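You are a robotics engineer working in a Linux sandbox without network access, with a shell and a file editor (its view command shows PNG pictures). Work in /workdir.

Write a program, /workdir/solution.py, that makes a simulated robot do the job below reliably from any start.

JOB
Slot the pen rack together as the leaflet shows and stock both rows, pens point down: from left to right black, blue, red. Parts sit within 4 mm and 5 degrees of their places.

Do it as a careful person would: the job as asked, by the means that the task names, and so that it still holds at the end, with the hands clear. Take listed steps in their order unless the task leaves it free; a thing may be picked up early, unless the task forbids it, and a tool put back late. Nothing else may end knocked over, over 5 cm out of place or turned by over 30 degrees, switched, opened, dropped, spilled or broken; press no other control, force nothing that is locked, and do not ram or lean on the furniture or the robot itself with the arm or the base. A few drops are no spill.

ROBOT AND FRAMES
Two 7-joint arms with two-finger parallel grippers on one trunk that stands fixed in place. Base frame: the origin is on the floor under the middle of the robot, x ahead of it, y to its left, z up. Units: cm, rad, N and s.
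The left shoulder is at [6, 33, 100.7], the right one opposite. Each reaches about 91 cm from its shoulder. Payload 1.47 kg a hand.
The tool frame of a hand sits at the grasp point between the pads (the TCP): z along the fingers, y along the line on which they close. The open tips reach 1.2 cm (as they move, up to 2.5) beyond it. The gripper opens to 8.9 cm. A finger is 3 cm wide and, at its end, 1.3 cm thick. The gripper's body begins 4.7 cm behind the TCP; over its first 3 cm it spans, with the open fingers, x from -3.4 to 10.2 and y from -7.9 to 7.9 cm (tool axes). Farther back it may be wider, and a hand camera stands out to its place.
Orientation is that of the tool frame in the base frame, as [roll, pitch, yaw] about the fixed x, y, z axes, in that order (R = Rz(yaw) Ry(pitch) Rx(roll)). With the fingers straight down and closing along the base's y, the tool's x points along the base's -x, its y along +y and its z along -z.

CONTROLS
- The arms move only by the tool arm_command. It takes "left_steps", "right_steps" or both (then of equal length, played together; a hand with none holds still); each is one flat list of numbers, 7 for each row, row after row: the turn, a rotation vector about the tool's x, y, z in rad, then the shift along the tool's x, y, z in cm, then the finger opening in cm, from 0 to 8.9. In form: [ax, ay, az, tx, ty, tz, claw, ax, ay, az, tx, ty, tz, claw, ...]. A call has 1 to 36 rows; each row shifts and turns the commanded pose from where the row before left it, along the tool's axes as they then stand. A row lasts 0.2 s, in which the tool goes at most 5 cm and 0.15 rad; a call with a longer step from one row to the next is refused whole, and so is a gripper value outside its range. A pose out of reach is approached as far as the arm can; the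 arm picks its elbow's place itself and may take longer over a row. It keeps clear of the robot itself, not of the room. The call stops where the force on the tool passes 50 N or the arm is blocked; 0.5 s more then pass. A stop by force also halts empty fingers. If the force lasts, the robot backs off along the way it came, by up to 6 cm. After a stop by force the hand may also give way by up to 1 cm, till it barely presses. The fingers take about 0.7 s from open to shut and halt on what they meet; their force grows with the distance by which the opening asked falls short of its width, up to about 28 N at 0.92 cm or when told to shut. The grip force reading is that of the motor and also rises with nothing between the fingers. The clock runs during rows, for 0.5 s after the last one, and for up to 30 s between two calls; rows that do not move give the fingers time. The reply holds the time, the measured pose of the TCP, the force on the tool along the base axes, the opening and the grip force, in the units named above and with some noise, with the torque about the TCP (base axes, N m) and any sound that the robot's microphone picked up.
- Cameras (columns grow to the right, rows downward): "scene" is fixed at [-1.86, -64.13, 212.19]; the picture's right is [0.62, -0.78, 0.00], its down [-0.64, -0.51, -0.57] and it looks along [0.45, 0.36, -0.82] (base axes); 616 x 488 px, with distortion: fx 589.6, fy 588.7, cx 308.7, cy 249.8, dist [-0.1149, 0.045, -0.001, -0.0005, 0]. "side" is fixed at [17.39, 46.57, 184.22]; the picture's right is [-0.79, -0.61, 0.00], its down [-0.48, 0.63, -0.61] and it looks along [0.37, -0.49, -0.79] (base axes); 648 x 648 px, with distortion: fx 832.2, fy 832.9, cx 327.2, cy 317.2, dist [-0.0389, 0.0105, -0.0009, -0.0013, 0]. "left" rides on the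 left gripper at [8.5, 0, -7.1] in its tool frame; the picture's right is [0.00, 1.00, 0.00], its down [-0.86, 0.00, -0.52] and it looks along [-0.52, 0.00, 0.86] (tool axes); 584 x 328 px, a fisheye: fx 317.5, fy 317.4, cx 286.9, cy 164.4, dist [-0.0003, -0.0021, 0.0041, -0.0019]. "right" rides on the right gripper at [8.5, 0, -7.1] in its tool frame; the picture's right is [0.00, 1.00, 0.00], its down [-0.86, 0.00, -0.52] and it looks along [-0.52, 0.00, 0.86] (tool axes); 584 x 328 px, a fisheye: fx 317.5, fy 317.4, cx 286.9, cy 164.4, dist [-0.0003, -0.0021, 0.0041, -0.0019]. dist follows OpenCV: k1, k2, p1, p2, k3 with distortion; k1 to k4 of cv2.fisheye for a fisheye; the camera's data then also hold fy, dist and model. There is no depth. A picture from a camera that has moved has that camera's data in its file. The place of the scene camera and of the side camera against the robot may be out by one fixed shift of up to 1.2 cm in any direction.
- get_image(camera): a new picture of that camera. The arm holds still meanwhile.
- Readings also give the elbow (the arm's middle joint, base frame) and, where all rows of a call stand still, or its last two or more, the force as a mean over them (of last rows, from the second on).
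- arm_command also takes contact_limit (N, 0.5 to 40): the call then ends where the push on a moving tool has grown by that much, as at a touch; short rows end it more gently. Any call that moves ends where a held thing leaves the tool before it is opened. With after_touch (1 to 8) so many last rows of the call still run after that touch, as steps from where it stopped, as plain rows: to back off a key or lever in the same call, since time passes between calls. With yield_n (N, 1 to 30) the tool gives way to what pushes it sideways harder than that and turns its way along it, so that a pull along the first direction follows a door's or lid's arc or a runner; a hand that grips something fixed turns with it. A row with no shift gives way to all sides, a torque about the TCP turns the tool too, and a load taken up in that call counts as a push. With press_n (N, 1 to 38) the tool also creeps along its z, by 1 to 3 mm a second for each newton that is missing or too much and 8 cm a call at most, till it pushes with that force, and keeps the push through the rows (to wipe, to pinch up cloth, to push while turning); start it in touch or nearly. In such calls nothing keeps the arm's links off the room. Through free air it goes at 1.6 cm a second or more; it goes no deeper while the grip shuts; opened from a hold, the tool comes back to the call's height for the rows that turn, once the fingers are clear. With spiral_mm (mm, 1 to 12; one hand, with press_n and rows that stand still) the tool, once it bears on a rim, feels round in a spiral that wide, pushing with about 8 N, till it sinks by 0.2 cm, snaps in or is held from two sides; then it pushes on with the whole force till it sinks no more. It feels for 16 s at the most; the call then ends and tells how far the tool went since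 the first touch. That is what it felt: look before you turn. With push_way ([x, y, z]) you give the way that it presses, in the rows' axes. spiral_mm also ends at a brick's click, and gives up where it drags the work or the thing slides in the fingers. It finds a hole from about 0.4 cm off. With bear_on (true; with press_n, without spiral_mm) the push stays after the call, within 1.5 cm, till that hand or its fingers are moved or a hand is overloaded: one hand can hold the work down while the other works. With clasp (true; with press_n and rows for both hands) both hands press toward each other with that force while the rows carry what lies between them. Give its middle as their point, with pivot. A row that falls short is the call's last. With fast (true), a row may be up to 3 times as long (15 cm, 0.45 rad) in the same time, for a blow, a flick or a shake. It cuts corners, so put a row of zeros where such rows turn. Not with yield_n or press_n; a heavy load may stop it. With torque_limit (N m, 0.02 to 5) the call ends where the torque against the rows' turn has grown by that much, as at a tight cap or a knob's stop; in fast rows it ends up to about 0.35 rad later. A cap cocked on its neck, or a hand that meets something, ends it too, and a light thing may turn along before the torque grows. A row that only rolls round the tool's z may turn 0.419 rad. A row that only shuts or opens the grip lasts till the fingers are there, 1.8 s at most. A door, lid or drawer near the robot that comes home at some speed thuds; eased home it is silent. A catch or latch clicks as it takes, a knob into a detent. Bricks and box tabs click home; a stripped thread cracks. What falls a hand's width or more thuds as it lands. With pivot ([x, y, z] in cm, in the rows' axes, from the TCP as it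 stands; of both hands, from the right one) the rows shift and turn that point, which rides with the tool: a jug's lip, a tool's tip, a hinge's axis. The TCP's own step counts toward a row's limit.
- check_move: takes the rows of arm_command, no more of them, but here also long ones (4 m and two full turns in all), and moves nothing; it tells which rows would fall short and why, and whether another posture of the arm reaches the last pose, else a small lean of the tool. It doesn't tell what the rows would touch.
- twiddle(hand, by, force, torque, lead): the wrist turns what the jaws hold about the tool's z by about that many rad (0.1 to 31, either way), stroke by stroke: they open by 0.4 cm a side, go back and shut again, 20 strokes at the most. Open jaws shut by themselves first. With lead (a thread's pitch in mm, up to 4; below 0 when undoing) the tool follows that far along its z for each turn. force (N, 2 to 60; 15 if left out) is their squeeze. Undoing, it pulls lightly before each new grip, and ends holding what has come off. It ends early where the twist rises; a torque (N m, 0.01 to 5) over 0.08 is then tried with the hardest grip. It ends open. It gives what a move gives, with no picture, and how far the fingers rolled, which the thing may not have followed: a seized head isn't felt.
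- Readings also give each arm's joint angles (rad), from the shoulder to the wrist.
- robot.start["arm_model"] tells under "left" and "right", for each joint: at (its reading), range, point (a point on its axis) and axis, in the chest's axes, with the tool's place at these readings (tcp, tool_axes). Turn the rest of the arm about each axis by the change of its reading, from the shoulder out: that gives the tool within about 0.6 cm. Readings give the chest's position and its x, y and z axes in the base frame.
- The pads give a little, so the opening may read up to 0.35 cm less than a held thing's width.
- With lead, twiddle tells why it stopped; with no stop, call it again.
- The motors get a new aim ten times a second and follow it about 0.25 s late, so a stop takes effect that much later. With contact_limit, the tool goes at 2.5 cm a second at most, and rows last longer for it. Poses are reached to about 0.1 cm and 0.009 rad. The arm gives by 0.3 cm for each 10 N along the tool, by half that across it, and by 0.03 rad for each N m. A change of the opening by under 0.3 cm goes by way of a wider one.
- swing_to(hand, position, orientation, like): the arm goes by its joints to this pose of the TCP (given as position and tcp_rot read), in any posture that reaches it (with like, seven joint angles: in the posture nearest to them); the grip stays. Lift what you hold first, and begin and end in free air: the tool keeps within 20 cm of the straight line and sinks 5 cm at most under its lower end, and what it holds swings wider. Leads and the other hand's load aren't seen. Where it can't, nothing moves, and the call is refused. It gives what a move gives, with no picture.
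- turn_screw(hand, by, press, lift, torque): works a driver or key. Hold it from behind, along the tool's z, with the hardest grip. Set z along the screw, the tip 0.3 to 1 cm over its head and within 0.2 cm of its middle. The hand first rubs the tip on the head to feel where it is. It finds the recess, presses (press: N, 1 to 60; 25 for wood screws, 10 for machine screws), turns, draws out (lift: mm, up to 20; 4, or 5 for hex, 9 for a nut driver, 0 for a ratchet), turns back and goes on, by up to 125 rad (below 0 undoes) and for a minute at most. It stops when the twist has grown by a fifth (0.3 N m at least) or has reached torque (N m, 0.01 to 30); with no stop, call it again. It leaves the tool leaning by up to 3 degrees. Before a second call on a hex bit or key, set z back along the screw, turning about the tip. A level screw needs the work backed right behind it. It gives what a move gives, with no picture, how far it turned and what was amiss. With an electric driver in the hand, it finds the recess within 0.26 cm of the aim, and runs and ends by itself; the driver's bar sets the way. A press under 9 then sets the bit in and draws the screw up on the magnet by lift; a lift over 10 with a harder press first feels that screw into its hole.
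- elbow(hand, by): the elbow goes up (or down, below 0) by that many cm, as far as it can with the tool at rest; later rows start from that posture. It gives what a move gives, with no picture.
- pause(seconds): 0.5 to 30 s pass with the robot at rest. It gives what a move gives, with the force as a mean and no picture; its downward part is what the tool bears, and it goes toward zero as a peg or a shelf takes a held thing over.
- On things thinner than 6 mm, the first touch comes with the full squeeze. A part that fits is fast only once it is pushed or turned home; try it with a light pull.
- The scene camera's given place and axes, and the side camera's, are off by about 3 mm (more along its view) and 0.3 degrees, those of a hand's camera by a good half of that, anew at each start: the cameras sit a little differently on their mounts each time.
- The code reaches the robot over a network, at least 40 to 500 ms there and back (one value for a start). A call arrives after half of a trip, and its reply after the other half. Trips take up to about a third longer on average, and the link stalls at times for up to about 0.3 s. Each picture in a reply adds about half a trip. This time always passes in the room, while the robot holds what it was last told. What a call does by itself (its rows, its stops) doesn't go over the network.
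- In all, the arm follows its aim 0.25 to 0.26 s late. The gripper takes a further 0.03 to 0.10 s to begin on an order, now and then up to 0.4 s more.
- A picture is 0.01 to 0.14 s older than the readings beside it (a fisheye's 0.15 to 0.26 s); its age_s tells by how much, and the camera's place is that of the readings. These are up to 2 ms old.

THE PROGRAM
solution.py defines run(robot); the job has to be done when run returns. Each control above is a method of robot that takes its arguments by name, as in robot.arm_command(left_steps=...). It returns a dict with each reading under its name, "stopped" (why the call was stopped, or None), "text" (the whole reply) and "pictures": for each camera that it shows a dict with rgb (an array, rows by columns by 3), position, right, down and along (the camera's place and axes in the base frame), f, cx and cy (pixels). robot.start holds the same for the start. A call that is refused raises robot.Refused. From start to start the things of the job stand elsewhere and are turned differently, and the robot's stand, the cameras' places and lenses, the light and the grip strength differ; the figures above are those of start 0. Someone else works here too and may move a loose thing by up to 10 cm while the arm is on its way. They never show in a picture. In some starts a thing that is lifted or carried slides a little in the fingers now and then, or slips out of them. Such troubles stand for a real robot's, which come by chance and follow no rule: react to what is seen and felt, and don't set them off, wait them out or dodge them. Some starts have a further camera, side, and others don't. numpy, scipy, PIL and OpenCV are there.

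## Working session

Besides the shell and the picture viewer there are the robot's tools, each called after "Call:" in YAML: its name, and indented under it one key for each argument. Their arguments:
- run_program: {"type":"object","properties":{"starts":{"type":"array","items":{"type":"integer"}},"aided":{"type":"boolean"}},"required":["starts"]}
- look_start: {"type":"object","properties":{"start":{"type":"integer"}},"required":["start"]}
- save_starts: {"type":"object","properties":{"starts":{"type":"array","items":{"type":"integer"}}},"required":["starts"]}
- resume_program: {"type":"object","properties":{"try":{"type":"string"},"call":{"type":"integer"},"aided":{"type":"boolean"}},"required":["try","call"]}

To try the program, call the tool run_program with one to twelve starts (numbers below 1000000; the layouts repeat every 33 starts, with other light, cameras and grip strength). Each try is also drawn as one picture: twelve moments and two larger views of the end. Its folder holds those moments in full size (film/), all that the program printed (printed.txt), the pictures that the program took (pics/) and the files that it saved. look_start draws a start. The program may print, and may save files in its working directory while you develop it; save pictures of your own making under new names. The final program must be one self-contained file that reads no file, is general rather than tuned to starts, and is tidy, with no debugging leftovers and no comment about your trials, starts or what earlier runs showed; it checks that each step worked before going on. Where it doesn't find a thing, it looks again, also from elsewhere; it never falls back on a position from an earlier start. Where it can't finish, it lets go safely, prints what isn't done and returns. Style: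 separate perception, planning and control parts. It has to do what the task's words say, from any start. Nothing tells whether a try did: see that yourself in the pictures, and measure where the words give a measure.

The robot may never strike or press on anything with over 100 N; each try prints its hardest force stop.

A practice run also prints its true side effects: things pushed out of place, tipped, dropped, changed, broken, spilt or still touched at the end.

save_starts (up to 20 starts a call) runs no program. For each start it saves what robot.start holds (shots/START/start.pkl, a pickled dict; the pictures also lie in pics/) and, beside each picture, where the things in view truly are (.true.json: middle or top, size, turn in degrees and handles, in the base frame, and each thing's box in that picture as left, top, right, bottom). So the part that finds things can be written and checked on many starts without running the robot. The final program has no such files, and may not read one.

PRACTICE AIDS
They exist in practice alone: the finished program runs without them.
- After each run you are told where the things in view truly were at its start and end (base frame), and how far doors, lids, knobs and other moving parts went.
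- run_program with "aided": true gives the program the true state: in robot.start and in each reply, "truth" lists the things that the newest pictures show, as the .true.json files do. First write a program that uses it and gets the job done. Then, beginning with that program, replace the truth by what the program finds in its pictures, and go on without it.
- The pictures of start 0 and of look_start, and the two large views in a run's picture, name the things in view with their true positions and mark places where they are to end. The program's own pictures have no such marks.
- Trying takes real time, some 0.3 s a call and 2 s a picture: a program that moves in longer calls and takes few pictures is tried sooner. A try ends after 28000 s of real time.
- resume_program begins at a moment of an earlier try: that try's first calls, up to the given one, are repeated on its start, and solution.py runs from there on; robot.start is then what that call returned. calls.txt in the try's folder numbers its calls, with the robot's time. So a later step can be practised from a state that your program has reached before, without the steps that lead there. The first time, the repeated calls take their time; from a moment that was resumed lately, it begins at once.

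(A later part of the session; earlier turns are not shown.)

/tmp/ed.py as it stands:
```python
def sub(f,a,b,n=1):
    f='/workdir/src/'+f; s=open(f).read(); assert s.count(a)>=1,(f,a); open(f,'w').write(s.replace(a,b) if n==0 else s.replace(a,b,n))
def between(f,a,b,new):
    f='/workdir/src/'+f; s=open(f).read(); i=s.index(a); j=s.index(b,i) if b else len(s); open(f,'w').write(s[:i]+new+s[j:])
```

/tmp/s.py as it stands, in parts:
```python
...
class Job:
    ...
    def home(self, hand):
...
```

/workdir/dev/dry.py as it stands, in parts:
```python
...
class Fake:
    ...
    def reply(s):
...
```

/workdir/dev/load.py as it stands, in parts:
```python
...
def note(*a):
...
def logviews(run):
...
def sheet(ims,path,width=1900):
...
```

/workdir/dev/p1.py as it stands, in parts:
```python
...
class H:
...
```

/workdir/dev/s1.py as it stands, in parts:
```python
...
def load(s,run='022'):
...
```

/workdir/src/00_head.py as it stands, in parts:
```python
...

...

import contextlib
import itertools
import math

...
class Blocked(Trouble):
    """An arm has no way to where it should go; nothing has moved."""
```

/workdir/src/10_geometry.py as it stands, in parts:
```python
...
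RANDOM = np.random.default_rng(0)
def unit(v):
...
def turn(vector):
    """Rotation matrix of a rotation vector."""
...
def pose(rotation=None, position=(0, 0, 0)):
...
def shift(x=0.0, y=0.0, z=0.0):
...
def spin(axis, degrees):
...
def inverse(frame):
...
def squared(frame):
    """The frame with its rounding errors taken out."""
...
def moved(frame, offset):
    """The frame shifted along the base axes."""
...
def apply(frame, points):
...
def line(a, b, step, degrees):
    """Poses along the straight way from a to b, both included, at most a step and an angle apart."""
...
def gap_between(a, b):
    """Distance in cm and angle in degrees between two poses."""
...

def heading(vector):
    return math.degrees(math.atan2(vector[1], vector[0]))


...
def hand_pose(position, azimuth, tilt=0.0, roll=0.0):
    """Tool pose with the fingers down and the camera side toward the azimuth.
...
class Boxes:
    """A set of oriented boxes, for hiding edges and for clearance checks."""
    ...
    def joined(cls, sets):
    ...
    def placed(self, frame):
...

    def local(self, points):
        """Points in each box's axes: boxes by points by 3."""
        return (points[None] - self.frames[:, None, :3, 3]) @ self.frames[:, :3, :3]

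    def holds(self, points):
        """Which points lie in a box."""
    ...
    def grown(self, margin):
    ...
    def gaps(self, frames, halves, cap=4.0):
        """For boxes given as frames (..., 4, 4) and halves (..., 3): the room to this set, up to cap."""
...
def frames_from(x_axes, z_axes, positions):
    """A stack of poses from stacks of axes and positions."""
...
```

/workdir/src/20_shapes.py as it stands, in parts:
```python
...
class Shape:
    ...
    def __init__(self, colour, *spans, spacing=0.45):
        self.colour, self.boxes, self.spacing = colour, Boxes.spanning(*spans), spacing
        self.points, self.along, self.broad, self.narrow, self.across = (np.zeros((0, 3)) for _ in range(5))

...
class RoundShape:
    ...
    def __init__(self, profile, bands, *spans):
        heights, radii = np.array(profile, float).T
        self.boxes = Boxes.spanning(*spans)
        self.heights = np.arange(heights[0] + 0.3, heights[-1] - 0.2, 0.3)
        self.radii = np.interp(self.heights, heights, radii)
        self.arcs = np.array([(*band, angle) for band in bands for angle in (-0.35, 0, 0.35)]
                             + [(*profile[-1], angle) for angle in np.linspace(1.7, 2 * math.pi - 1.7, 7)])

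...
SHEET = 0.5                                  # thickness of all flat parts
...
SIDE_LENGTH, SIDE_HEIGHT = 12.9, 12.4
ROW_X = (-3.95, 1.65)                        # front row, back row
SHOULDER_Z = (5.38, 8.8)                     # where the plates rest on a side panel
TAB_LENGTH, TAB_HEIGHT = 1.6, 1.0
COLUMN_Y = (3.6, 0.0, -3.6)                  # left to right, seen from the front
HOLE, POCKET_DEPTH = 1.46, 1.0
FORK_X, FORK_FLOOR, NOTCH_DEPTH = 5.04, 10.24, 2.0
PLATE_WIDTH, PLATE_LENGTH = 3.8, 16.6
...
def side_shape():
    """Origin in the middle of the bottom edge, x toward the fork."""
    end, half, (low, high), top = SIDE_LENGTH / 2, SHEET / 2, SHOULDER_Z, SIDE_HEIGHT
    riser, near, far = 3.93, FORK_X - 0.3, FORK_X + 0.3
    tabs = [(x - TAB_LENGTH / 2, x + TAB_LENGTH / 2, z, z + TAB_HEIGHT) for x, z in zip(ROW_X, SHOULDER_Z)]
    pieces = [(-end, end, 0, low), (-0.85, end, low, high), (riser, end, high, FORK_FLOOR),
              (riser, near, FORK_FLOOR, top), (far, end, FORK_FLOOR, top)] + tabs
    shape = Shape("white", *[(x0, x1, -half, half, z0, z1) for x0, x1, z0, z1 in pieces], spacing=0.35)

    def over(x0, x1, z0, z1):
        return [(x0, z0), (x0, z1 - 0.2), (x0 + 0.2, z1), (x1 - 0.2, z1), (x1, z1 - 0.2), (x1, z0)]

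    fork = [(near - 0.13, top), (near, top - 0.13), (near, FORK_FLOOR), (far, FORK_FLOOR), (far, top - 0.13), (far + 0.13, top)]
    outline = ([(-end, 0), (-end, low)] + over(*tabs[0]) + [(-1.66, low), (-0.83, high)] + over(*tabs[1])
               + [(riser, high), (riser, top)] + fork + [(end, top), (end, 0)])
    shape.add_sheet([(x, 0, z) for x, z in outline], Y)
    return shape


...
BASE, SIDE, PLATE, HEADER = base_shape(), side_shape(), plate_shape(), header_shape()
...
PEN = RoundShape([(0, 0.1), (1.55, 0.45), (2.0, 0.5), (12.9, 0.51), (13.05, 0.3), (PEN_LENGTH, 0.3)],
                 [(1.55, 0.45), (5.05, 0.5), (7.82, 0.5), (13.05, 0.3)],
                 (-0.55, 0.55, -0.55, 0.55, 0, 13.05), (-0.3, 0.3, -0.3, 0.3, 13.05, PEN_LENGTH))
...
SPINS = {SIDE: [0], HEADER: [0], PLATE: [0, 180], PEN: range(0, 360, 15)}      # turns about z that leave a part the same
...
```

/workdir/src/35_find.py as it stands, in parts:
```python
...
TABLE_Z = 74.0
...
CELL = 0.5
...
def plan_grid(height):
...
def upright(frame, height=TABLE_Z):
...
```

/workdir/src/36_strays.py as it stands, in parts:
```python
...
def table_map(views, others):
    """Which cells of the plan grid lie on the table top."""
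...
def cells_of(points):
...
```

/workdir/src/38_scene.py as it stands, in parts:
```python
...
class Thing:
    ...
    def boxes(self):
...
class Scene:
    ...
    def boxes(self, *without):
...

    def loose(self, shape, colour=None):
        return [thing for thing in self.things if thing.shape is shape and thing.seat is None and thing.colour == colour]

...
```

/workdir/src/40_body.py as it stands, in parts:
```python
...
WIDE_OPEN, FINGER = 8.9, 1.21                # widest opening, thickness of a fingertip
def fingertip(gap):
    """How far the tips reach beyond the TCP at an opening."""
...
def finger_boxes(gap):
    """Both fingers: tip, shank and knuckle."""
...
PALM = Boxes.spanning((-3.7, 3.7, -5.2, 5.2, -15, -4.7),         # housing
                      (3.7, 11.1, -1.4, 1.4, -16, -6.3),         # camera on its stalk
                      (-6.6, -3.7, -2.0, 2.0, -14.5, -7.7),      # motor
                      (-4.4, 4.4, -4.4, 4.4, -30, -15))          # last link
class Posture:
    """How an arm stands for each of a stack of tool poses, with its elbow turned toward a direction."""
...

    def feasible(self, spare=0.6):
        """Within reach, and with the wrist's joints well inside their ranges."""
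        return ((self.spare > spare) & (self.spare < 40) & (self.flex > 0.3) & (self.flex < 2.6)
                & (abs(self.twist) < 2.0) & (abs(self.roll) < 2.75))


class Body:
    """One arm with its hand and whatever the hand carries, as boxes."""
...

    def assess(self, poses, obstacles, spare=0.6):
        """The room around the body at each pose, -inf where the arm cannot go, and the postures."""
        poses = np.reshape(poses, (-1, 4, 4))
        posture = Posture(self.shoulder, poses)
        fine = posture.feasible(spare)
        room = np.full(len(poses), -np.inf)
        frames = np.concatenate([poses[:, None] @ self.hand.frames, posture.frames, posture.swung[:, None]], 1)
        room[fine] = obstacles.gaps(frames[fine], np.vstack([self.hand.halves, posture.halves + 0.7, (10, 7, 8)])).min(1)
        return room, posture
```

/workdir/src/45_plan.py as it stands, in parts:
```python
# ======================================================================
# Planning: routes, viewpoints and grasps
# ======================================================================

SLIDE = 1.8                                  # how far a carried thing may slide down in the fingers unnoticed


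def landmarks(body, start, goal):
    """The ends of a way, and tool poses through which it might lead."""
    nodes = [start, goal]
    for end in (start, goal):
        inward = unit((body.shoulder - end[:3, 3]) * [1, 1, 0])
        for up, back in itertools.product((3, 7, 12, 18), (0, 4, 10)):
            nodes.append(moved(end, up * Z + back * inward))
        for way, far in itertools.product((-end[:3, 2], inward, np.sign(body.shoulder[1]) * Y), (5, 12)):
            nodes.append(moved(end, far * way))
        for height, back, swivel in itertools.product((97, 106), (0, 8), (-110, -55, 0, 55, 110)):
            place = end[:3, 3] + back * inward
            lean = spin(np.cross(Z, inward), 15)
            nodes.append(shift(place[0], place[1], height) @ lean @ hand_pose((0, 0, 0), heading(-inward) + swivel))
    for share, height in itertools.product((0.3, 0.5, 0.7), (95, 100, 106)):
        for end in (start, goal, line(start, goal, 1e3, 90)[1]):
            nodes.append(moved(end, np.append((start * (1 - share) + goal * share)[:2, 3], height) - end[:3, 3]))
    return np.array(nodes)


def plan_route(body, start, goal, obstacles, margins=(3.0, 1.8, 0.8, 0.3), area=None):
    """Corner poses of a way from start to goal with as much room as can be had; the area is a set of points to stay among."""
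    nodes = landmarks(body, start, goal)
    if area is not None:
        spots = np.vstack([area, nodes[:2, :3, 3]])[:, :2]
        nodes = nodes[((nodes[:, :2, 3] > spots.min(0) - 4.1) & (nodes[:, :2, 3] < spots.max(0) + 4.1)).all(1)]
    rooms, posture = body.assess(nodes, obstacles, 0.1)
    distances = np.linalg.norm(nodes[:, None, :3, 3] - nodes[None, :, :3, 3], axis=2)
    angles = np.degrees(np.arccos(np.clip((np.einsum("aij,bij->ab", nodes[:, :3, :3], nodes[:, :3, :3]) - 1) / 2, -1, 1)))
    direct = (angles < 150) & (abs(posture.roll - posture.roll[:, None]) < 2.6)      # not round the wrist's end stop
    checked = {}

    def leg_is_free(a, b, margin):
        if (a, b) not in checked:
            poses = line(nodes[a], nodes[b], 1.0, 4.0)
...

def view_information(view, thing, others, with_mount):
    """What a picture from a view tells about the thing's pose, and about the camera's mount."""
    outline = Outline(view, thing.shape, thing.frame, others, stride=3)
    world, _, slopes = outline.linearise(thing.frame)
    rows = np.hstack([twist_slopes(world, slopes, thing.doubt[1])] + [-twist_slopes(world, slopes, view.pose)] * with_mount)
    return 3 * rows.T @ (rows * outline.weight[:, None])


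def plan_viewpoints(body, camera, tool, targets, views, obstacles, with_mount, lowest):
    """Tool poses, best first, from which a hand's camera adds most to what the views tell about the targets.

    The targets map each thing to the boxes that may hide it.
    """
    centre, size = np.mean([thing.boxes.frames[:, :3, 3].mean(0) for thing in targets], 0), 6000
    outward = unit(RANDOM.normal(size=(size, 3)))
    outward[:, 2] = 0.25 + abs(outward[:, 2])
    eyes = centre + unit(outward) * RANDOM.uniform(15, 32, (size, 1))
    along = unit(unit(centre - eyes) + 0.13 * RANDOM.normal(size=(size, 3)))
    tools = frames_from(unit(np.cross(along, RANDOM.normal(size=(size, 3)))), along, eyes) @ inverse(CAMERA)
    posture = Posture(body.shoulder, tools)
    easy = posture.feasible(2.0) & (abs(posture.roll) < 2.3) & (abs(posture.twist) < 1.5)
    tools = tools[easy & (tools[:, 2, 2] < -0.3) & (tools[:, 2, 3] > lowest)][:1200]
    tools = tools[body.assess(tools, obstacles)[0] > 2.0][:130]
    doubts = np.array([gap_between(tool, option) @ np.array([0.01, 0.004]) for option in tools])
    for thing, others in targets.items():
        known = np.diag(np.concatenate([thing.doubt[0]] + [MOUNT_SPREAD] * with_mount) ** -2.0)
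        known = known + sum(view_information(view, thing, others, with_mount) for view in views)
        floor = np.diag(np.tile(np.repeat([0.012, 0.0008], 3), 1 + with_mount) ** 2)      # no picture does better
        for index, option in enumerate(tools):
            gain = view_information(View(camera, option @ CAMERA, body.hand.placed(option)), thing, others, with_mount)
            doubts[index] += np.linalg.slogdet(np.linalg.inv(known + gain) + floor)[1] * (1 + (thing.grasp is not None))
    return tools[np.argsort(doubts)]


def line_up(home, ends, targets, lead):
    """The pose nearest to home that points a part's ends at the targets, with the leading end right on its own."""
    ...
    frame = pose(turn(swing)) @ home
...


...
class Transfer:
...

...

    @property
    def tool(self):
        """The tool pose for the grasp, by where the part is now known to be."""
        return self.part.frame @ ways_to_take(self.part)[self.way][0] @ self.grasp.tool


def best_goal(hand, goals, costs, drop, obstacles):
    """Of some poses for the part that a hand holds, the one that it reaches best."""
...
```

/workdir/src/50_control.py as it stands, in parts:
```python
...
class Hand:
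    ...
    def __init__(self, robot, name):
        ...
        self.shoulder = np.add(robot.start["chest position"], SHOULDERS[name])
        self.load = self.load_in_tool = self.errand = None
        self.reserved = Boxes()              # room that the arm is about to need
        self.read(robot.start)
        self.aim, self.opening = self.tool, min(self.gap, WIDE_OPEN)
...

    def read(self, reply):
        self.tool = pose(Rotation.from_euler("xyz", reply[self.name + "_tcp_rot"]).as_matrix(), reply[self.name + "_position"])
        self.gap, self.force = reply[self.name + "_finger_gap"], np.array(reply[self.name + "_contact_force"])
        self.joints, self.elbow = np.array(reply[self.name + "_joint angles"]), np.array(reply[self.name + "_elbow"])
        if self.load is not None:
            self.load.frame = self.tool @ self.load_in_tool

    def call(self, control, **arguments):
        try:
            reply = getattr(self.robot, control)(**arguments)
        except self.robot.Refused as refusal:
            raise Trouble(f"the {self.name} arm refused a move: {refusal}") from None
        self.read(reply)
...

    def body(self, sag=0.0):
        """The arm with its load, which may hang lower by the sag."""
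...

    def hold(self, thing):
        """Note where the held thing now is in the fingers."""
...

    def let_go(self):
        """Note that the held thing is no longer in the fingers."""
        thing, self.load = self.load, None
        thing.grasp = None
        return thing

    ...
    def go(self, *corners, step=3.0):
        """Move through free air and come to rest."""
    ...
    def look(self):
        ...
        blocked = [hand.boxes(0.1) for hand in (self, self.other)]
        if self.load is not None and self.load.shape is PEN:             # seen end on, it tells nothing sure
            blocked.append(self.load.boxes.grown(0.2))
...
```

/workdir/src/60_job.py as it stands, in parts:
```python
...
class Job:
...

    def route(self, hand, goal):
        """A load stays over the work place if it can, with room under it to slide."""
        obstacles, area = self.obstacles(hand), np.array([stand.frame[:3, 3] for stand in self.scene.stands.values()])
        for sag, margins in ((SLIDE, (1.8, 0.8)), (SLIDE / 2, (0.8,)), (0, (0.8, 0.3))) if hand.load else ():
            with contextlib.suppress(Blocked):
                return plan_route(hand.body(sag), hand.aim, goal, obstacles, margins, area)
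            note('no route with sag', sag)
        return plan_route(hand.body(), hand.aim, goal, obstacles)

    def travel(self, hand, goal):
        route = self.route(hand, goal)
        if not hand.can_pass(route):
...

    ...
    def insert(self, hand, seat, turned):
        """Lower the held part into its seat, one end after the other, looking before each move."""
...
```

```bash
cd /workdir && cat > /tmp/e2.py <<'EOF'
exec(open('/tmp/ed.py').read())
between('10_geometry.py','    def gaps(self','def frames_from','''    def gaps(self, frames, halves, cap=3.5):
        """For boxes given as frames (..., 4, 4) and halves (..., 3): the room to this set, up to cap."""
        shape = frames.shape[:-2]
        frames, halves = frames.reshape(-1, 4, 4), np.broadcast_to(halves, shape + (3,)).reshape(-1, 3)
        result = np.full(len(frames), cap)
        if len(self.frames) and len(frames):
            back = self.frames[:, :3, :3].transpose(0, 2, 1)
            centres = back @ frames[:, :3, 3].T - back @ self.frames[:, :3, 3:]
            excess = np.maximum(abs(centres) - self.halves[..., None], 0)
            mine, theirs = np.nonzero((excess * excess).sum(1) < (np.sqrt((halves * halves) @ np.ones(3)) + cap) ** 2)
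            rotations = np.ascontiguousarray((back[mine] @ frames[theirs, :3, :3]).transpose(1, 2, 0))
            np.minimum.at(result, theirs, separation(rotations, centres[mine, :, theirs].T, self.halves[mine].T, halves[theirs].T))
        return result.reshape(shape)


def separation(r, t, a, b):
    """Widest gap along a separating axis between pairs of boxes; below 0 they overlap.

    The second box is turned by r and shifted by t against the first, a and b are their halves, and the last axis counts the pairs.
    """
    size, t, a, b = abs(r), np.ascontiguousarray(t)[:, None], np.ascontiguousarray(a)[:, None], np.ascontiguousarray(b)[None]
    faces_a = abs(t) - a - (size * b).sum(1, keepdims=True)
    faces_b = abs((r * t).sum(0, keepdims=True)) - b - (size * a).sum(0, keepdims=True)
    i, j = [1, 2, 0], [2, 0, 1]
    edges = (abs(t[j] * r[i] - t[i] * r[j]) - a[i] * size[j] - a[j] * size[i]
             - b[:, i] * size[:, j] - b[:, j] * size[:, i] - 1e-4) / np.sqrt(1.0001 - r * r)
    return np.maximum(np.maximum(faces_a.max((0, 1)), faces_b.max((0, 1))), edges.max((0, 1)))


''')
EOF
cat > /tmp/t5.py <<'EOF'
exec(open('/workdir/dev/load.py').read())
R=np.random.default_rng(1)
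def rb(n): 
    F=np.tile(np.eye(4),(n,1,1)); F[:,:3,:3]=Rotation.from_quat(R.normal(size=(n,4))).as_matrix(); F[:,:3,3]=R.uniform(-25,25,(n,3)); return F,R.uniform(.3,5,(n,3))
B=Boxes(*rb(50)); F,H=rb(20000); t=time.time(); g=B.gaps(F,H,3.5); print(time.time()-t,g.sum(),g[:8])
t=time.time()
for _ in range(100): B.gaps(F[:300],H[:300],3.5)
print(time.time()-t)
EOF
export OMP_NUM_THREADS=1; python3 /tmp/t5.py; python3 /tmp/e2.py; python3 /tmp/t5.py; cat dev/p1.py | head -30
```

```text
0.4723701477050781 10784.101424169454 [ 2.11  2.43 -0.55  3.5   2.75 -0.25  3.5   3.28]
0.19411158561706543
0.5012438297271729 10784.101424169454 [ 2.11  2.43 -0.55  3.5   2.75 -0.25  3.5   3.28]
0.07699728012084961
"""Offline: ratings of all transfers in all layouts."""
exec(open('/workdir/dev/load.py').read())
B=pickle.load(open('/workdir/v/bases.pkl','rb'))
class H:
    def __init__(s,n): s.name=n; s.shoulder=SH[n]; s.side=1 if n=='left' else -1
def scene_of(n):
    L,T=layout(n); S=Scene()
    b=L['base'][0] if L['base'] else shift(61+5*round((B[n][0][0,3]-61)/5),2+5*round((B[n][0][1,3]-2)/5),74)
    S.stands[BASE]=S.add(BASE,b)
    hd=L['header']; ho=S.stands[HOLDER]=S.add(HOLDER,hd@shift(-4.85,0,-.6))
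    S.add(HEADER,ho.frame@HOLDER_SLOTS[2]@spin(Y,3),ho,HOLDER_SLOTS[2])
    for s,a in zip(HOLDER_SLOTS,(90,-90)): S.add(SIDE,ho.frame@s@spin(Z,a),ho,s@spin(Z,a))
    P=np.array([p[:3,3] for p in L['pens']]); c=P.mean(0)
    if L['block']: bl=L['block'][0]
    else: bl=min((shift(c[0],c[1],74)@spin(Z,a) for a in range(-89,90)),key=lambda F:sum(np.linalg.norm(np.array([(F@h)[:3,3] for h in BLOCK_HOLES])-p,axis=1).min() for p in P))
    bk=S.stands[PEN_BLOCK]=S.add(PEN_BLOCK,bl)
    for h,c in zip(BLOCK_HOLES,'red black blue blue red black'.split()): S.add(PEN,bl@h,bk,h).colour=c
    for p in L['plates']: S.add(PLATE,p)
    S.add(LEAFLET,B[n][1])
    return S
def one(n):
    J=Job.__new__(Job); J.hands=H('left'),H('right'); S=J.scene=scene_of(n); t=time.process_time(); out=f'{n:2d} '
    for seat in [SEATS[1],SEATS[0]]+SEATS[2:]:
        parts=[p for p in S.loose(seat.shape) if p.colour==seat.colour]; home=S.base.frame@seat.frame
        tr=J.best_transfer(parts,[home],seat.clear+1.2); g=rpy(tr.grasp.tool); r=''
        if tr.rating>-9:
            body=Body(tr.hand.shoulder,tr.grasp.width,tr.part.shape.boxes.placed(inverse(tr.grasp.tool)))
            try: r=len(plan_route(body,moved(tr.tool,tr.rise*Z),moved(tr.goal@tr.grasp.tool,(seat.clear+1.2)*Z),Boxes.joined([FURNITURE,S.boxes(tr.part)])))
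            except Trouble: r='X'
        out+=f' {tr.hand.name[0]}{tr.rating:4.1f}/{r}'+(f'({g[0]:.0f},{g[2]:.0f})' if seat.shape is SIDE else '')+(' |' if seat.name[:5] in('right','back ','heade') else '')
```

```bash
cd /workdir && cat > /tmp/e3.py <<'EOF'
exec(open('/tmp/ed.py').read())
between('10_geometry.py','        result = np.full(len(frames), cap)','        return result.reshape(shape)','''        result, back = np.full(len(frames), cap), self.frames[:, :3, :3].transpose(0, 2, 1)
        reach = np.linalg.norm(halves, axis=1) + cap
        for first in range(0, len(frames), 400):
            centres = back @ frames[first:first + 400, :3, 3].T - back @ self.frames[:, :3, 3:]
            excess = np.maximum(abs(centres) - self.halves[..., None], 0)
            mine, near = np.nonzero((excess * excess).sum(1) < reach[first:first + 400] ** 2)
            rotations = np.ascontiguousarray((back[mine] @ frames[first + near, :3, :3]).transpose(1, 2, 0))
            np.minimum.at(result, first + near, separation(rotations, centres[mine, :, near].T, self.halves[mine].T, halves[first + near].T))
''')
EOF
export OMP_NUM_THREADS=1; python3 /tmp/e3.py; python3 /tmp/t5.py;  python3 /tmp/t5.py; python3 -c "import numpy,scipy,cv2,sys;print(numpy.__version__,scipy.__version__,cv2.__version__,sys.version)"
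```

```text
0.05247998237609863 10784.101424169454 [ 2.11  2.43 -0.55  3.5   2.75 -0.25  3.5   3.28]
0.0794219970703125
0.05260109901428223 10784.101424169454 [ 2.11  2.43 -0.55  3.5   2.75 -0.25  3.5   3.28]
0.07731866836547852
2.3.5 1.16.1 4.12.0 3.13.15 (main, Aug  5 2026, 12:25:43) [GCC 15.3.0]
```

```bash
cd /workdir && cat > dev/audit.py <<'EOF'
"""audit.py RUN: worst audit values"""
import glob,sys,re,numpy as np
np.set_printoptions(precision=2,suppress=True,linewidth=170)
for tag in ('AUDIT','SEATED'):
  D={}
  for d in sorted(glob.glob(f'/workdir/runs/{sys.argv[1]}*')):
    for l in open(d+'/notes.txt'):
        if tag in l:
            v=[abs(float(x)) for g in re.findall(r'\[([^\]]*)\]',l)[1:3] for x in g.split()]
            k=next(k for k in('side','plate','header','pen') if k in l); D.setdefault(k,[]).append(v)
            if tag=='AUDIT' and('True' not in l or (k=='pen' and l.split()[3]!=l.split()[-1])): print(d[-7:],l.strip()[:150])
  for k,v in D.items(): print(tag,k,len(v),'max',np.max(v,0),'p90',np.percentile(v,90,0))
EOF
python3 dev/audit.py 023; grep -h "measure header" runs/023*/notes.txt | awk '{print $NF}' | sort -n | awk '{a[NR]=$1} END{print a[1],a[2],a[5],a[10],a[int(NR/2)],NR}'; for k in "side panel" "hole plate" "pen \[" "pen block" "panel holder"; do grep -h "measure $k" runs/023*/notes.txt | awk '$(NF-1)>50{print $NF}' | sort -n | awk -v k="$k" '{a[NR]=$1} END{print k,a[1],a[2],a[5],a[10],a[30],a[int(NR/2)],NR}'; done
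```

```text
AUDIT pen 54 max [0.41 0.27 0.09 5.17 6.94 0.  ] p90 [0.17 0.18 0.06 3.79 3.77 0.  ]
AUDIT plate 18 max [0.15 0.12 0.08 0.27 0.81 0.58] p90 [0.11 0.08 0.06 0.16 0.35 0.34]
AUDIT header 9 max [0.15 0.11 0.11 0.49 0.33 0.42] p90 [0.09 0.07 0.1  0.43 0.28 0.4 ]
AUDIT side 18 max [0.08 0.08 0.08 0.47 0.54 0.4 ] p90 [0.06 0.06 0.06 0.33 0.32 0.26]
SEATED side 24 max [0.07 0.07 0.08 3.77 0.45 0.25] p90 [0.05 0.05 0.06 3.51 0.25 0.21]
SEATED plate 24 max [0.1  0.31 0.08 0.21 0.82 0.5 ] p90 [0.09 0.12 0.06 0.13 0.6  0.3 ]
SEATED header 11 max [0.09 0.1  0.1  0.5  0.6  0.26] p90 [0.08 0.07 0.09 0.4  0.43 0.24]
SEATED pen 63 max [0.73 0.66 1.87 3.92 5.23 0.  ] p90 [0.29 0.24 0.3  2.8  3.61 0.  ]
0.67 0.68 0.7 0.72 0.83 119
side panel 0.26 0.32 0.37 0.44 0.54 0.77 1505
hole plate 0.48 0.53 0.58 0.66 0.7 0.86 1234
pen [ 0.39 0.39 0.49 0.53 0.6 0.74 435
pen block 0.52 0.56 0.65 0.69 0.75 0.8 147
panel holder 0.54 0.62 0.66 0.75 0.82 0.84 87awk: warning: escape sequence `\[' treated as plain `['
```

```bash
cd /workdir && cat > /tmp/e4.py <<'EOF'
exec(open('/tmp/ed.py').read())
between('40_body.py','    def assess(self',None,'''    def rooms(self, poses, obstacles):
        """The room around each of the body's boxes at each pose, and the postures."""
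        posture = Posture(self.shoulder, poses)
        frames = np.concatenate([poses[:, None] @ self.hand.frames, posture.frames, posture.swung[:, None]], 1)
        return obstacles.gaps(frames, np.vstack([self.hand.halves, posture.halves + 0.7, (10, 7, 8)])), posture

    def assess(self, poses, obstacles, spare=0.6):
        """The room around the body at each pose, -inf where the arm cannot go, and the postures."""
        poses = np.reshape(poses, (-1, 4, 4))
        posture, room = Posture(self.shoulder, poses), np.full(len(poses), -np.inf)
        fine = posture.feasible(spare)
        room[fine] = self.rooms(poses[fine], obstacles)[0].min(1)
        return room, posture


''')
sub('40_body.py','''    def feasible(self, spare=0.6):''','''    @property
    def ease(self):
        """Up to 0.6 for a posture that is neither stretched nor twisted."""
        return (0.2 * np.minimum(self.spare, 3) - 0.3 * np.maximum(1.3 - self.spare, 0) - 0.1 * abs(self.roll)
                - np.maximum(0.7 - self.flex, 0))

    def feasible(self, spare=0.6):''')
between('45_plan.py','def plan_route(','def view_information','''class Router:
    """Finds the corner poses of a way from a start to a goal."""

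    def __init__(self, body, start, goal, obstacles):
        self.body, self.ends, self.obstacles = body, np.array([start, goal]), obstacles
        self.end_rooms, posture = body.rooms(self.ends, obstacles)
        self.cramped = not posture.feasible(0.1)[0]

    def room_on(self, a, b):
        """The least room on a straight leg; near the ends of the way, each box may be as tight as it is there."""
        poses = line(a, b, 1.0, 4.0)
        rooms, posture = self.body.rooms(poses, self.obstacles)
        away = np.linalg.norm(poses[:, :3, 3] - self.ends[:, None, :3, 3], axis=2)
        if not (posture.feasible(0.1) | (self.cramped & (away[0] < 3))).all():
            return -np.inf
        allowed = (self.end_rooms[:, None] - 0.1 + 0.2 * np.maximum(away - 3, 0)[..., None]).min(0)
        return rooms[rooms < allowed].min(initial=np.inf)

    def search(self, margins, area=None):
        """A short way with the first margin of room that can be had, and that margin. The area is a set of points to stay among."""
        nodes = landmarks(self.body, *self.ends)
        if area is not None:
            spots = np.vstack([area, self.ends[:, :3, 3]])[:, :2]
            nodes = nodes[((nodes[:, :2, 3] > spots.min(0) - 4.1) & (nodes[:, :2, 3] < spots.max(0) + 4.1)).all(1)]
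        rooms, posture = self.body.assess(nodes, self.obstacles, 0.1)
        angles = angles_between(nodes, nodes)
        lengths = np.hypot(np.linalg.norm(nodes[:, None, :3, 3] - nodes[:, :3, 3], axis=2), 0.3 * angles) + 6
        direct = (angles < 150) & (abs(posture.roll - posture.roll[:, None]) < 2.6)      # not round the wrist's end stop
        room_on = functools.cache(lambda a, b: self.room_on(nodes[a], nodes[b]))
        for margin in margins if rooms[1] > -0.7 else ():
            usable = (rooms >= min(margin, max(0.0, rooms[:2].min()))) | (np.arange(len(nodes)) < 2)
            costs = np.where(usable & usable[:, None] & direct, lengths, 0)
            for _ in range(1200):
                before, path = dijkstra(costs, indices=0, return_predecessors=True)[1], [1]
                while before[path[0]] >= 0:
                    path.insert(0, before[path[0]])
                if path[0] != 0:
                    break
                blocked = next((leg for leg in sorted(map(sorted, zip(path, path[1:]))) if room_on(*leg) < margin), None)
                if blocked is None:
                    return list(nodes[path[1:]]), margin
                costs[blocked, blocked[::-1]] = 0
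        raise Blocked("there is no free way for the arm")

    def improve(self, corners, margin, risk):
        """Shift corners at random, keeping each change that leaves the way free and lowers the risk summed along it."""
        def price(*poses):
            legs = [(np.linspace(a[:3, 3], b[:3, 3], 5), gap_between(a, b)) for a, b in zip(poses, poses[1:])]
            return sum(risk(points).mean() * math.hypot(distance, 0.3 * angle) for points, (distance, angle) in legs)

        path = [self.ends[0]] + corners
        for spread in np.linspace(4.0, 0.8, 240) if len(path) > 2 else ():
            index = RANDOM.integers(1, len(path) - 1)
            before, old, after = path[index - 1:index + 2]
            between = line(before, after, 1e3, 15)
            new = pose(RANDOM.choice([old, RANDOM.choice(between)])[:3, :3], old[:3, 3] + spread * RANDOM.normal(size=3))
            if price(before, new, after) < price(before, old, after) and self.room_on(before, new) >= margin <= self.room_on(new, after):
                path[index] = new
        return path[1:]


''')
sub('10_geometry.py','''def heading(vector):''','''def angles_between(first, second):
    """Angles in degrees between each of a stack of poses and each of another."""
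    return np.degrees(np.arccos(np.clip((np.einsum("aij,bij->ab", first[:, :3, :3], second[:, :3, :3]) - 1) / 2, -1, 1)))


def heading(vector):''')
sub('00_head.py','import itertools','import functools\nimport itertools')
sub('45_plan.py','RANDOM.uniform(15, 32, (size, 1))','(15 + np.minimum(RANDOM.exponential(10, (size, 1)), 35))')
between('60_job.py','    def route(self','    def travel(','''    def route(self, hand, goal):
        """A load stays low over the work place, away from the table's front edge, and with room under it to slide."""
        obstacles, area = self.obstacles(hand), np.array([stand.frame[:3, 3] for stand in self.scene.stands.values()])
        for sag, margins in ((SLIDE, (1.5, 0.8)), (SLIDE / 2, (0.8,)), (0, (0.8, 0.3))) if hand.load else ():
            router, hanging = Router(hand.body(sag), hand.aim, goal, obstacles), hand.tool[2, 3] - hand.load.boxes.lowest
            with contextlib.suppress(Blocked):
                return router.improve(*router.search(margins, area), lambda points: self.scene.risk_at(points - hanging * Z))
            note('no route with sag', sag)
        return Router(hand.body(), hand.aim, goal, obstacles).search((3.0, 1.8, 0.8, 0.3))[0]

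''')
sub('10_geometry.py','''    def local(self, points):''','''    @property
    def lowest(self):
        return (self.frames[:, 2, 3] - (abs(self.frames[:, 2, :3]) * self.halves).sum(1)).min()

    def local(self, points):''')
sub('38_scene.py','''    def loose(self''','''    def risk_at(self, points):
        """How bad it would be to drop a thing from these points."""
        cells = cells_of(points)[:, :2]
        inland = CELL * distance_transform_edt(self.table)[tuple(np.clip(cells, 0, np.array(self.table.shape) - 1).T)]
        return 4 + np.maximum(points[:, 2] - TABLE_Z, 0) + 2 * np.maximum(12 - inland, 0)

    def loose(self''')
EOF
python3 /tmp/e4.py; python3 - <<'EOF'
exec(open('/workdir/dev/load.py').read())
ims=[]
for s in (33,34,37,38):
    views,cams,l=logviews(f'023_start{s}')
    t=table_map(views[:4],Boxes()); g=plan_grid(74)
    print(s,g[t].min(0),g[t].max(0)); ims.append(cv2.cvtColor((t[::-1,::-1]*255).astype(np.uint8),8))
sheet(ims,'/workdir/v/a.png')
EOF
```

```text
33 [ 53. -53.  74.] [107.5  63.5  74. ]
34 [ 47.5 -42.5  74. ] [107.5  63.5  74. ]
37 [ 52.5 -38.   74. ] [107.5  63.5  74. ]
38 [ 53.  -32.5  74. ] [107.5  63.5  74. ]
```

View /workdir/v/a.png

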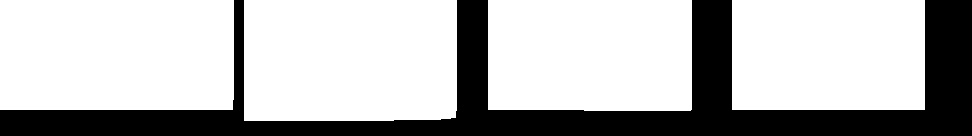

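```bash
cd /workdir && cat > /tmp/e5.py <<'EOF'
exec(open('/tmp/ed.py').read())
sub('45_plan.py','# Planning: routes, viewpoints and grasps','# Planning: routes and viewpoints')
between('45_plan.py','def line_up(',None,'')
open('/workdir/src/46_grasp.py','w').write('''# ======================================================================
# Planning: grasps
# ======================================================================

PAD = np.array(list(itertools.product(np.arange(-1.4, 1.5, 0.2), [0], np.arange(-0.6, 2.3, 0.2))))      # points between the pads
RISE = {SIDE: 3.5, HEADER: 3.0, PLATE: 2.5, PEN: 6.0}        # the stroke that frees a part from its stand


class Grasp:
    """A tool pose in a thing's axes, the opening on the way in, the width held, and how awkward it is.

    The pinch is the point, in the tool's axes, about which the thing could swivel between the pads.
    A regular grasp comes from the thing's top and can take it to its seat. A makeshift one comes
    from the direction given as its approach, and goes deeper than its pose where there is room.
    """

    def __init__(self, tool, opening, width, cost, pinch=(0, 0, 1.2), approach=None, deeper=0.0):
        self.tool, self.opening, self.width, self.cost, self.pinch, self.deeper = tool, opening, width, cost, shift(*pinch), deeper
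        self.regular, self.approach = approach is None, Z if approach is None else approach

    def stroke(self, length):
        """Tool poses from the grasp back along its approach."""
        return np.array([moved(self.tool, far * self.approach) for far in np.linspace(0, length, 2 + int(length / 2.5))])

    def clears(self, shape):
        """Whether the open hand keeps off the thing itself."""
        hand = Boxes.joined([finger_boxes(self.opening), PALM.grown(0.35)]).placed(moved(self.tool, -self.deeper * self.approach))
        return shape.boxes.gaps(hand.frames, hand.halves).min() > 0.1


def panel_grasps(shape, spots, azimuths, tilts, opening):
    """Pinches of an upright panel from above; broad, deep ones over its middle are best."""
    grasps = []
    for spot, azimuth, tilt in itertools.product(spots, azimuths, tilts):
        tool = hand_pose(spot, azimuth, tilt)
        touching = PAD[shape.boxes.holds(apply(tool, PAD))]
        if len(touching) > 40:
            pinch, higher = touching.mean(0), shape.boxes.holds(apply(tool, PAD) + SLIDE * Z)
            breadth, lever = np.linalg.norm(touching - pinch, axis=1).mean(), np.linalg.norm((apply(tool, pinch) - shape.middle)[:2])
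            grasps.append(Grasp(tool, opening, SHEET, abs(tilt) / 80 + lever / 7 + 0.5 * (1 - len(touching) / len(PAD))
                                + max(0, 1.1 - breadth) + 0.6 * max(0, 0.6 - higher.mean()), pinch))
    return [grasp for grasp in grasps if grasp.clears(shape)]


def plate_grasps():
    """Pinches of a level plate with the lower corners of the fingertips, from hole to hole or from a hole to an end."""
    near, far, end = COLUMN_Y[0] - HOLE / 2, COLUMN_Y[0] + HOLE / 2, PLATE_LENGTH / 2
    spans = [(-near, near, 0.0), (HOLE / 2, near, 0.3), (far, end, 0.6), (HOLE / 2, end, 0.5)]
    grasps = []
    for (low, high, cost), side, azimuth, tilt in itertools.product(spans, (1, -1), (0, 180), np.arange(17.5, 58, 2.5)):
        width, sine, cosine = high - low, math.sin(math.radians(tilt)), math.cos(math.radians(tilt))
        chord = min(HOLE - 0.16, 0.45 / (sine * cosine))             # of the corner, where it enters the hole
        corner = (shift(0, side * (low + high) / 2, SHEET / 2 - chord * sine * cosine) @ spin(Z, azimuth)
                  @ shift(chord * (sine * sine - 0.5), 0, 0) @ hand_pose((0, 0, 0), 0, tilt))
        tip = fingertip(width)
        grasps.append(Grasp(corner @ shift(1.5, 0, -tip), width + HOLE - FINGER, width, cost + abs(tilt - 32) / 50, (-1.3, 0, tip - 0.2)))
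    return grasps


def rim_grasps(shape, plane):
    """Shallow pinches of a flat part from all round its rim; the y axis of the plane stands on its faces."""
    grasps, depths = [], np.arange(-14, 0, 0.2)
    for angle, aside in itertools.product(range(0, 360, 15), np.arange(-9, 9.1, 1.5)):
        lane = shift(*shape.middle) @ plane @ spin(Y, angle) @ shift(aside)
        touching = shape.boxes.holds(apply(lane, (PAD + depths[:, None, None] * Z).reshape(-1, 3))).reshape(len(depths), -1)
        for first in np.flatnonzero(touching.sum(1) > 55)[:1]:
            tool, pinch = lane @ shift(0, 0, depths[first]), PAD[touching[first]].mean(0)
            cost = 0.2 + np.linalg.norm(apply(tool, pinch) - shape.middle) / 25
            grasps += [Grasp(tool @ spin(Z, roll), 1.7, SHEET, cost, apply(spin(Z, roll), pinch), -lane[:3, 2], 1.2) for roll in (0, 180)]
    return grasps


def edge_grasps(spots, bite):
    """Pinches across a lying thing with the very fingertips.

    Each spot is a frame on the face that lies up, with the jaws closing along its y, and the width and the cost there.
    """
    grasps = []
    for (spot, width, cost), azimuth, tilt, play in itertools.product(spots, (0, 180), (0, 15, -15, 30, -30, 45, -45, 55), (1.4, 0.7)):
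        corner = np.array([-1.5 * np.sign(tilt), 0, fingertip(width)])
        tool = spot @ hand_pose((0, 0, -bite), azimuth, tilt) @ shift(*-corner)
        grasps.append(Grasp(tool, width + play, width, cost + abs(tilt) / 90 + (1.4 - play) / 3, corner - 0.2 * Z, spot[:3, 2], 0.9))
    return grasps


GRASPS = {
    SIDE: panel_grasps(SIDE, [(x, 0, z) for x in (0.4, 1.2, 2.2, 3.2, 4.2) for z in (8.3, 8.8, 9.3, 10.3, 11.0, 11.6, 12.4)],
                       (0, 180), range(-35, 36, 5), 2.4),
    HEADER: panel_grasps(HEADER, [(0, y, z) for y in np.arange(-4.5, 4.6, 1.5) for z in (9.4, 10.3, 11.3, 12.4)],
                         (90, -90), range(-45, 46, 5), 6.0),
    PLATE: plate_grasps(),
    PEN: [Grasp(hand_pose((0, 0, z), 0, tilt) @ shift(0, 0, -1.3), 2.1, 1.1, abs(tilt - 10) / 100 + (z - 9.4) / 4)
          for z in (9.4, 10.3, 11.2, 12.2) for tilt in range(-40, 51, 5)],
}


@functools.cache
def makeshift_grasps(shape):
    """Grasps for a part that lies or leans where it fell."""
    if shape is PEN:
        spots = [(shift(0.5, 0, z) @ spin(Y, 90), 1.1, abs(z - 5) / 8) for z in (2.8, 4.0, 5.2, 6.5, 8.0, 9.5, 11.0, 12.3)]
        grasps = edge_grasps(spots, 0.7)
    elif shape is PLATE:
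        spots = [(shift(0, y, SHEET / 2) @ spin(Z, 90), PLATE_WIDTH, 0.3 - abs(y) / 25) for y in np.arange(-7.2, 7.3, 1.8)]
        grasps = edge_grasps(spots, 0.3) + rim_grasps(shape, spin(X, 90))
    elif shape is SIDE:
        low, post = SHOULDER_Z[0], SIDE_LENGTH / 2 - RISER_X
        spans = [(ROW_X[0], (low + TAB_HEIGHT) / 2, 0, low + TAB_HEIGHT, 0.0), (-6.45, low / 2, 0, low, 0.3),
                 (RISER_X + post / 2, 11.6, 90, post, 0.4)]
        spots = [(shift(x, 0, z) @ spin(X, face) @ shift(0, 0, SHEET / 2) @ spin(Z, azimuth), width, cost)
                 for x, z, azimuth, width, cost in spans for face in (90, -90)]
        grasps = edge_grasps(spots, 0.3) + rim_grasps(shape, np.eye(4))
    else:
        grasps = rim_grasps(shape, spin(Z, 90))
    return [grasp for grasp in grasps if grasp.clears(shape)]


def ways_to_take(part):
    """Turns of a part as it is gripped, each with its cost: a pen looks the same all round and a plate on both faces,
    and the closing fingers stand the header up in its slot or lean it over."""
    if part.shape is HEADER and part.carrier is not None:
        straight = pose(part.frame[:3, :3].T @ upright(part.frame)[:3, :3])
        return [(straight @ spin(Y, lean), abs(lean) / 8) for lean in (0, -2, -4, 2, 4)]
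    if part.shape is PLATE:
        return [(spin(Y, angle), 0.0) for angle in (0, 180)]
    return [(spin(Z, angle), 0.0) for angle in SPINS[part.shape]]


def with_spins(shape, frames):
    return np.array([frame @ spin(Z, angle) for frame in frames for angle in SPINS[shape]])


def rate_strokes(hand, grasps, frames, length, obstacles, least=0.05, lift=None):
    """How well each grasp suits each of the frames, all along its approach and after a lift: grasps by frames."""
    ratings = np.zeros((len(grasps), len(frames)))
    for opening in {grasp.opening for grasp in grasps}:
        chosen = [index for index, grasp in enumerate(grasps) if grasp.opening == opening]
        tools = np.array([frames[:, None] @ grasps[index].stroke(length) for index in chosen])
        if lift is not None:
            tools = np.concatenate([tools, shift(*lift / 2) @ tools[:, :, :1], shift(*lift) @ tools[:, :, :1]], 2)
        room, posture = Body(hand.shoulder, opening).assess(tools, obstacles)
        ratings[chosen] = np.where(room > least, np.minimum(room, 1.2) + posture.ease, -np.inf).reshape(tools.shape[:3]).min(2)
        for failure in hand.failures:
            ratings[chosen] -= np.maximum(1 - np.linalg.norm((tools[:, :, 0] - failure) * [2, 2, 2, 0.4], axis=(2, 3)) / 2, 0)
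    return ratings


def way_out(part, obstacles):
    """The shift by which a fallen part comes free most easily."""
    ways = np.vstack([Z, part.frame[:3, :3].T, -part.frame[:3, :3].T, unit(RANDOM.normal(size=(60, 3)) + Z)])
    ways, boxes = ways[ways[:, 2] > 0], part.boxes
    frames = np.array([[shift(*far * way) @ boxes.frames for far in (0.5, 1, 2, 3, 4.5)] for way in ways])
    return 4.5 * ways[(np.minimum(obstacles.gaps(frames, boxes.halves).min(2), 0.3).mean(1) + 0.3 * ways[:, 2]).argmax()]


class Transfer:
    """A hand that is to take a part, its grasp, the index of the way to take it, how good all that is, and the lift if it is not plain."""

    def __init__(self, hand, part, grasp, way, rating, lift=None):
        self.hand, self.part, self.grasp, self.way, self.rating, self.lift = hand, part, grasp, way, rating, lift

    @property
    def frame(self):
        """The part's pose as it is gripped, by where it is now known to be."""
        return self.part.frame @ ways_to_take(self.part)[self.way][0]

    @property
    def tool(self):
        return self.frame @ self.grasp.tool

    @property
    def approach(self):
        return self.frame[:3, :3] @ self.grasp.approach


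def plan_transfer(hand, part, goals, drop, obstacles):
    """How a hand best takes a part with a regular grasp to one of some goals, which lie at the foot of upright strokes."""
    grasps, (turns, costs), goals = GRASPS[part.shape], zip(*ways_to_take(part)), with_spins(part.shape, goals)
    taking = (rate_strokes(hand, grasps, part.frame @ turns, RISE[part.shape], obstacles) - costs) / 2 - [[grasp.cost] for grasp in grasps]
    chosen = np.argsort(-taking.max(1))[:max(1, min(np.isfinite(taking).any(1).sum(), 5000 // len(goals)))]
    placing = rate_strokes(hand, [grasps[index] for index in chosen], goals, drop, obstacles) / 2
    ratings = (taking[chosen, :, None] + placing[:, None] - angles_between(part.frame @ turns, goals) / 600).max(2)
    best, way = np.unravel_index(ratings.argmax(), ratings.shape)
    return Transfer(hand, part, grasps[chosen[best]], way, ratings.max())


def plan_rescue(hand, part, obstacles):
    """How a hand best gets hold of a fallen part in any way at all, for the other hand to take it over."""
    grasps, turns = makeshift_grasps(part.shape) + GRASPS[part.shape], [turn for turn, _ in ways_to_take(part)]
    lift = way_out(part, obstacles)
    ratings = rate_strokes(hand, grasps, part.frame @ turns, RISE[part.shape], obstacles, lift=lift) / 2 - [[grasp.cost] for grasp in grasps]
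    best, way = np.unravel_index(ratings.argmax(), ratings.shape)
    return Transfer(hand, part, grasps[best], way, ratings.max() - 0.7, lift)


def best_goal(hand, goals, costs, drop, obstacles):
    """Of some poses for the part that a hand holds, the one that it reaches best, or None."""
    part, goals = hand.load, with_spins(hand.load.shape, goals)
    held = Grasp(inverse(hand.load_in_tool), part.grasp.opening, part.grasp.width, 0.0)
    ratings = (rate_strokes(hand, [held], goals, drop, obstacles, least=-0.3)[0] - np.repeat(costs, len(SPINS[part.shape]))
               - angles_between(part.frame[None], goals)[0] / 300)
    return goals[ratings.argmax()] if ratings.max() > -np.inf else None


def second_grasps(giver, goals, drop, obstacles):
    """Transfers, best first, by which the other hand could take a part out of the giver's hand as far as both hands go."""
    part, taker, rise = giver.load, giver.other, RISE[giver.load.shape]
    turns, regular, makeshift = np.array([turn for turn, _ in ways_to_take(part)]), GRASPS[part.shape], makeshift_grasps(part.shape)
    fingers = Body(giver.shoulder, part.grasp.opening).hand.placed(inverse(giver.load_in_tool))
    holding = Boxes.joined(fingers.placed(shift(*far * part.grasp.approach)) for far in (0, rise / 2, rise))
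    placing = rate_strokes(taker, regular, with_spins(part.shape, goals[:12]), drop, obstacles).max(1) / 2
    transfers = []
    for grasp, use in zip(regular + makeshift, np.concatenate([np.maximum(placing, -1.2), np.full(len(makeshift), -1.0)])):
        hand = Body(taker.shoulder, grasp.opening).hand
        rooms = holding.gaps((turns[:, None] @ grasp.stroke(rise))[:, :, None] @ hand.frames, hand.halves).min((1, 2))
        transfers += [Transfer(taker, part, grasp, way, use - grasp.cost + min(room, 2.5) / 3) for way, room in enumerate(rooms) if room > 0.8]
    return sorted(transfers, key=lambda transfer: -transfer.rating)


def plan_handover(giver, goals, drop, obstacles, risk):
    """The pose at which a hand best holds its part out, and the transfer by which the other one takes it there."""
    part, taker, rise, size = giver.load, giver.other, RISE[giver.load.shape], 6000
    rotations, frames = Rotation.from_quat(RANDOM.normal(size=(size, 4))).as_matrix(), None
    centres = RANDOM.uniform((54, -22, 82), (80, 26, 104), (size, 3))
    frames = frames_from(rotations[..., 0], rotations[..., 2], centres) @ shift(*-part.shape.middle)
    tools = frames[:, None] @ Grasp(inverse(giver.load_in_tool), 0, 0, 0, approach=part.grasp.approach).stroke(rise)
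    room, posture = giver.body().assess(tools, obstacles, 1.5)
    merits = np.where(room > 2.5, posture.ease - 0.1 * abs(posture.twist), -np.inf).reshape(tools.shape[:2]).min(1)
    merits -= risk(centres) / 20 + angles_between(giver.aim[None], tools[:, 0])[0] / 300
    frames, tools, merits = (values[np.isfinite(merits)] for values in (frames, tools, merits))
    options = []
    for transfer in second_grasps(giver, goals, drop, obstacles)[:300:5] if len(frames) else ():
        strokes = (frames @ ways_to_take(part)[transfer.way][0])[:, None] @ transfer.grasp.stroke(rise)
        room, posture = Body(taker.shoulder, transfer.grasp.opening).assess(strokes, obstacles, 1.5)
        totals = merits + np.where(room > 2.0, posture.ease - 0.1 * abs(posture.twist), -np.inf).reshape(strokes.shape[:2]).min(1)
        options += [(transfer.rating + totals[index] / 2, tools[index, 0], strokes[index], transfer) for index in np.argsort(-totals)[:8]]
    for merit, tool, stroke, transfer in sorted(options, key=lambda option: -option[0]):
        arm = Body(giver.shoulder, giver.gap).boxes(tool, giver.shoulder + Z)
        if merit > -np.inf and Body(taker.shoulder, transfer.grasp.opening).assess(stroke, arm)[0].min() > 0.8:
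            return tool, transfer
    raise Blocked(f"the hands cannot pass the {part.name} between them")


def plan_rest(hand, places, obstacles):
    """The tool pose at which a hand's load lies as low as it can on one of some places of the table."""
    load, rotations = hand.load.shape, Rotation.from_quat(RANDOM.normal(size=(3000, 4))).as_matrix()
    frames = np.array([pose(rotation) @ shift(*-load.middle) for rotation in rotations])
    heights = np.array([-load.boxes.placed(frame).lowest for frame in frames])
    frames[:, :3, 3] += RANDOM.choice(places, len(frames))[:, :3, 3] * [1, 1, 0] + np.outer(TABLE_Z + heights, Z)
    tools = frames @ inverse(hand.load_in_tool)
    return tools[np.where(hand.body().assess(tools, obstacles)[0] > 0.03, heights, np.inf).argmin()]


def line_up(home, ends, targets, lead):
    """The pose nearest to home that points a part's ends at the targets, with the leading end right on its own."""
    swing = np.cross(unit(home[:3, :3] @ (ends[0] - ends[-1])), unit(targets[0] - targets[-1]))
    frame = pose(turn(swing)) @ home
    return moved(frame, targets[lead] - apply(frame, ends[lead]))


'''.replace("rotations, frames = Rotation.from_quat(RANDOM.normal(size=(size, 4))).as_matrix(), None","rotations = Rotation.from_quat(RANDOM.normal(size=(size, 4))).as_matrix()"))
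# shapes
sub('20_shapes.py','''        self.points, self.along, self.broad''','''        self.middle = self.boxes.middle if spans else np.zeros(3)
        self.points, self.along, self.broad''')
sub('20_shapes.py','''        self.heights = np.arange''','''        self.middle = self.boxes.middle
        self.heights = np.arange''')
sub('10_geometry.py','''    @property
    def lowest''','''    @property
    def middle(self):
        return np.average(self.frames[:, :3, 3], 0, self.halves.prod(1))

    @property
    def lowest''')
sub('20_shapes.py','FORK_X, FORK_FLOOR, NOTCH_DEPTH = 5.04, 10.24, 2.0','RISER_X, FORK_X, FORK_FLOOR, NOTCH_DEPTH = 3.93, 5.04, 10.24, 2.0')
sub('20_shapes.py','riser, near, far = 3.93, FORK_X','riser, near, far = RISER_X, FORK_X')
# control
sub('50_control.py','''        self.load = self.load_in_tool = self.errand = None
        self.reserved = Boxes()              # room that the arm is about to need
''','''        self.load = self.errand = self.tool = None
        self.reserved = Boxes()              # room that the arm is about to need
        self.berth = 2.0                     # how far the other arm keeps off
        self.failures = []                   # tool poses at which a grasp has failed
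''')
between('50_control.py','    def read(self','    def call(','''    def read(self, reply):
        tool = pose(Rotation.from_euler("xyz", reply[self.name + "_tcp_rot"]).as_matrix(), reply[self.name + "_position"])
        if self.load is not None:
            self.load.frame = squared(tool @ self.load_in_tool)
        self.tool, self.gap, self.force = tool, reply[self.name + "_finger_gap"], np.array(reply[self.name + "_contact_force"])
        self.joints, self.elbow = np.array(reply[self.name + "_joint angles"]), np.array(reply[self.name + "_elbow"])

    @property
    def load_in_tool(self):
        return inverse(self.tool) @ self.load.frame

''')
between('50_control.py','    def hold(self','    def let_go','')
sub('50_control.py','''        thing.grasp = None
''','''        thing.grasp, thing.astray = None, True
''')
sub('50_control.py','''        if self.load is not None and self.load.shape is PEN:             # seen end on, it tells nothing sure''','''        if self.load is not None and self.load.shape is PEN and self.load.grasp.regular:      # seen end on, it tells nothing sure''')
EOF
python3 /tmp/e5.py; grep -h "slot" runs/023_start3[79]/notes.txt runs/022_start1[29]/notes.txt | awk '{print $NF}' | tr '\n' ' '; echo; grep -h "\] plate \[" runs/023_start37/notes.txt | cut -c1-140 | sed -n 1,60p | awk '$NF>0.4'
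```

```text
0.91 0.93 0.91 0.92 0.88 0.89 0.85 0.18 0.06 0.87 0.09 0.06 0.23 0.07 0.04 0.97 0.86 0.85 0.9 0.76 0.75 0.95 0.86 0.82 0.92 0.86 0.8 0.84 0.95 0.9 0.85 0.79 0.75 0.82 0.75 0.55 0.94 0.87 0.75 
[16 24s] plate [81.61  0.95 75.64  0.01  0.   19.22] [190 200 150 141] [190 202 153 145] 0.98
[16 24s] plate [87.49  2.98 75.63  0.06 -0.01 19.29] [ 64 189  69 141] [ 65 192  70 145] 0.97
[211 391s] plate [ 82.02 -16.03  74.33  -0.01   0.01  59.7 ] [141 123 134 152] [145 145 134 154] 0.94
[346 598s] plate [67.21 54.06 74.24 -0.01  0.01 79.81] [151   0   0   5] [157   0   0   5] 0.93
```

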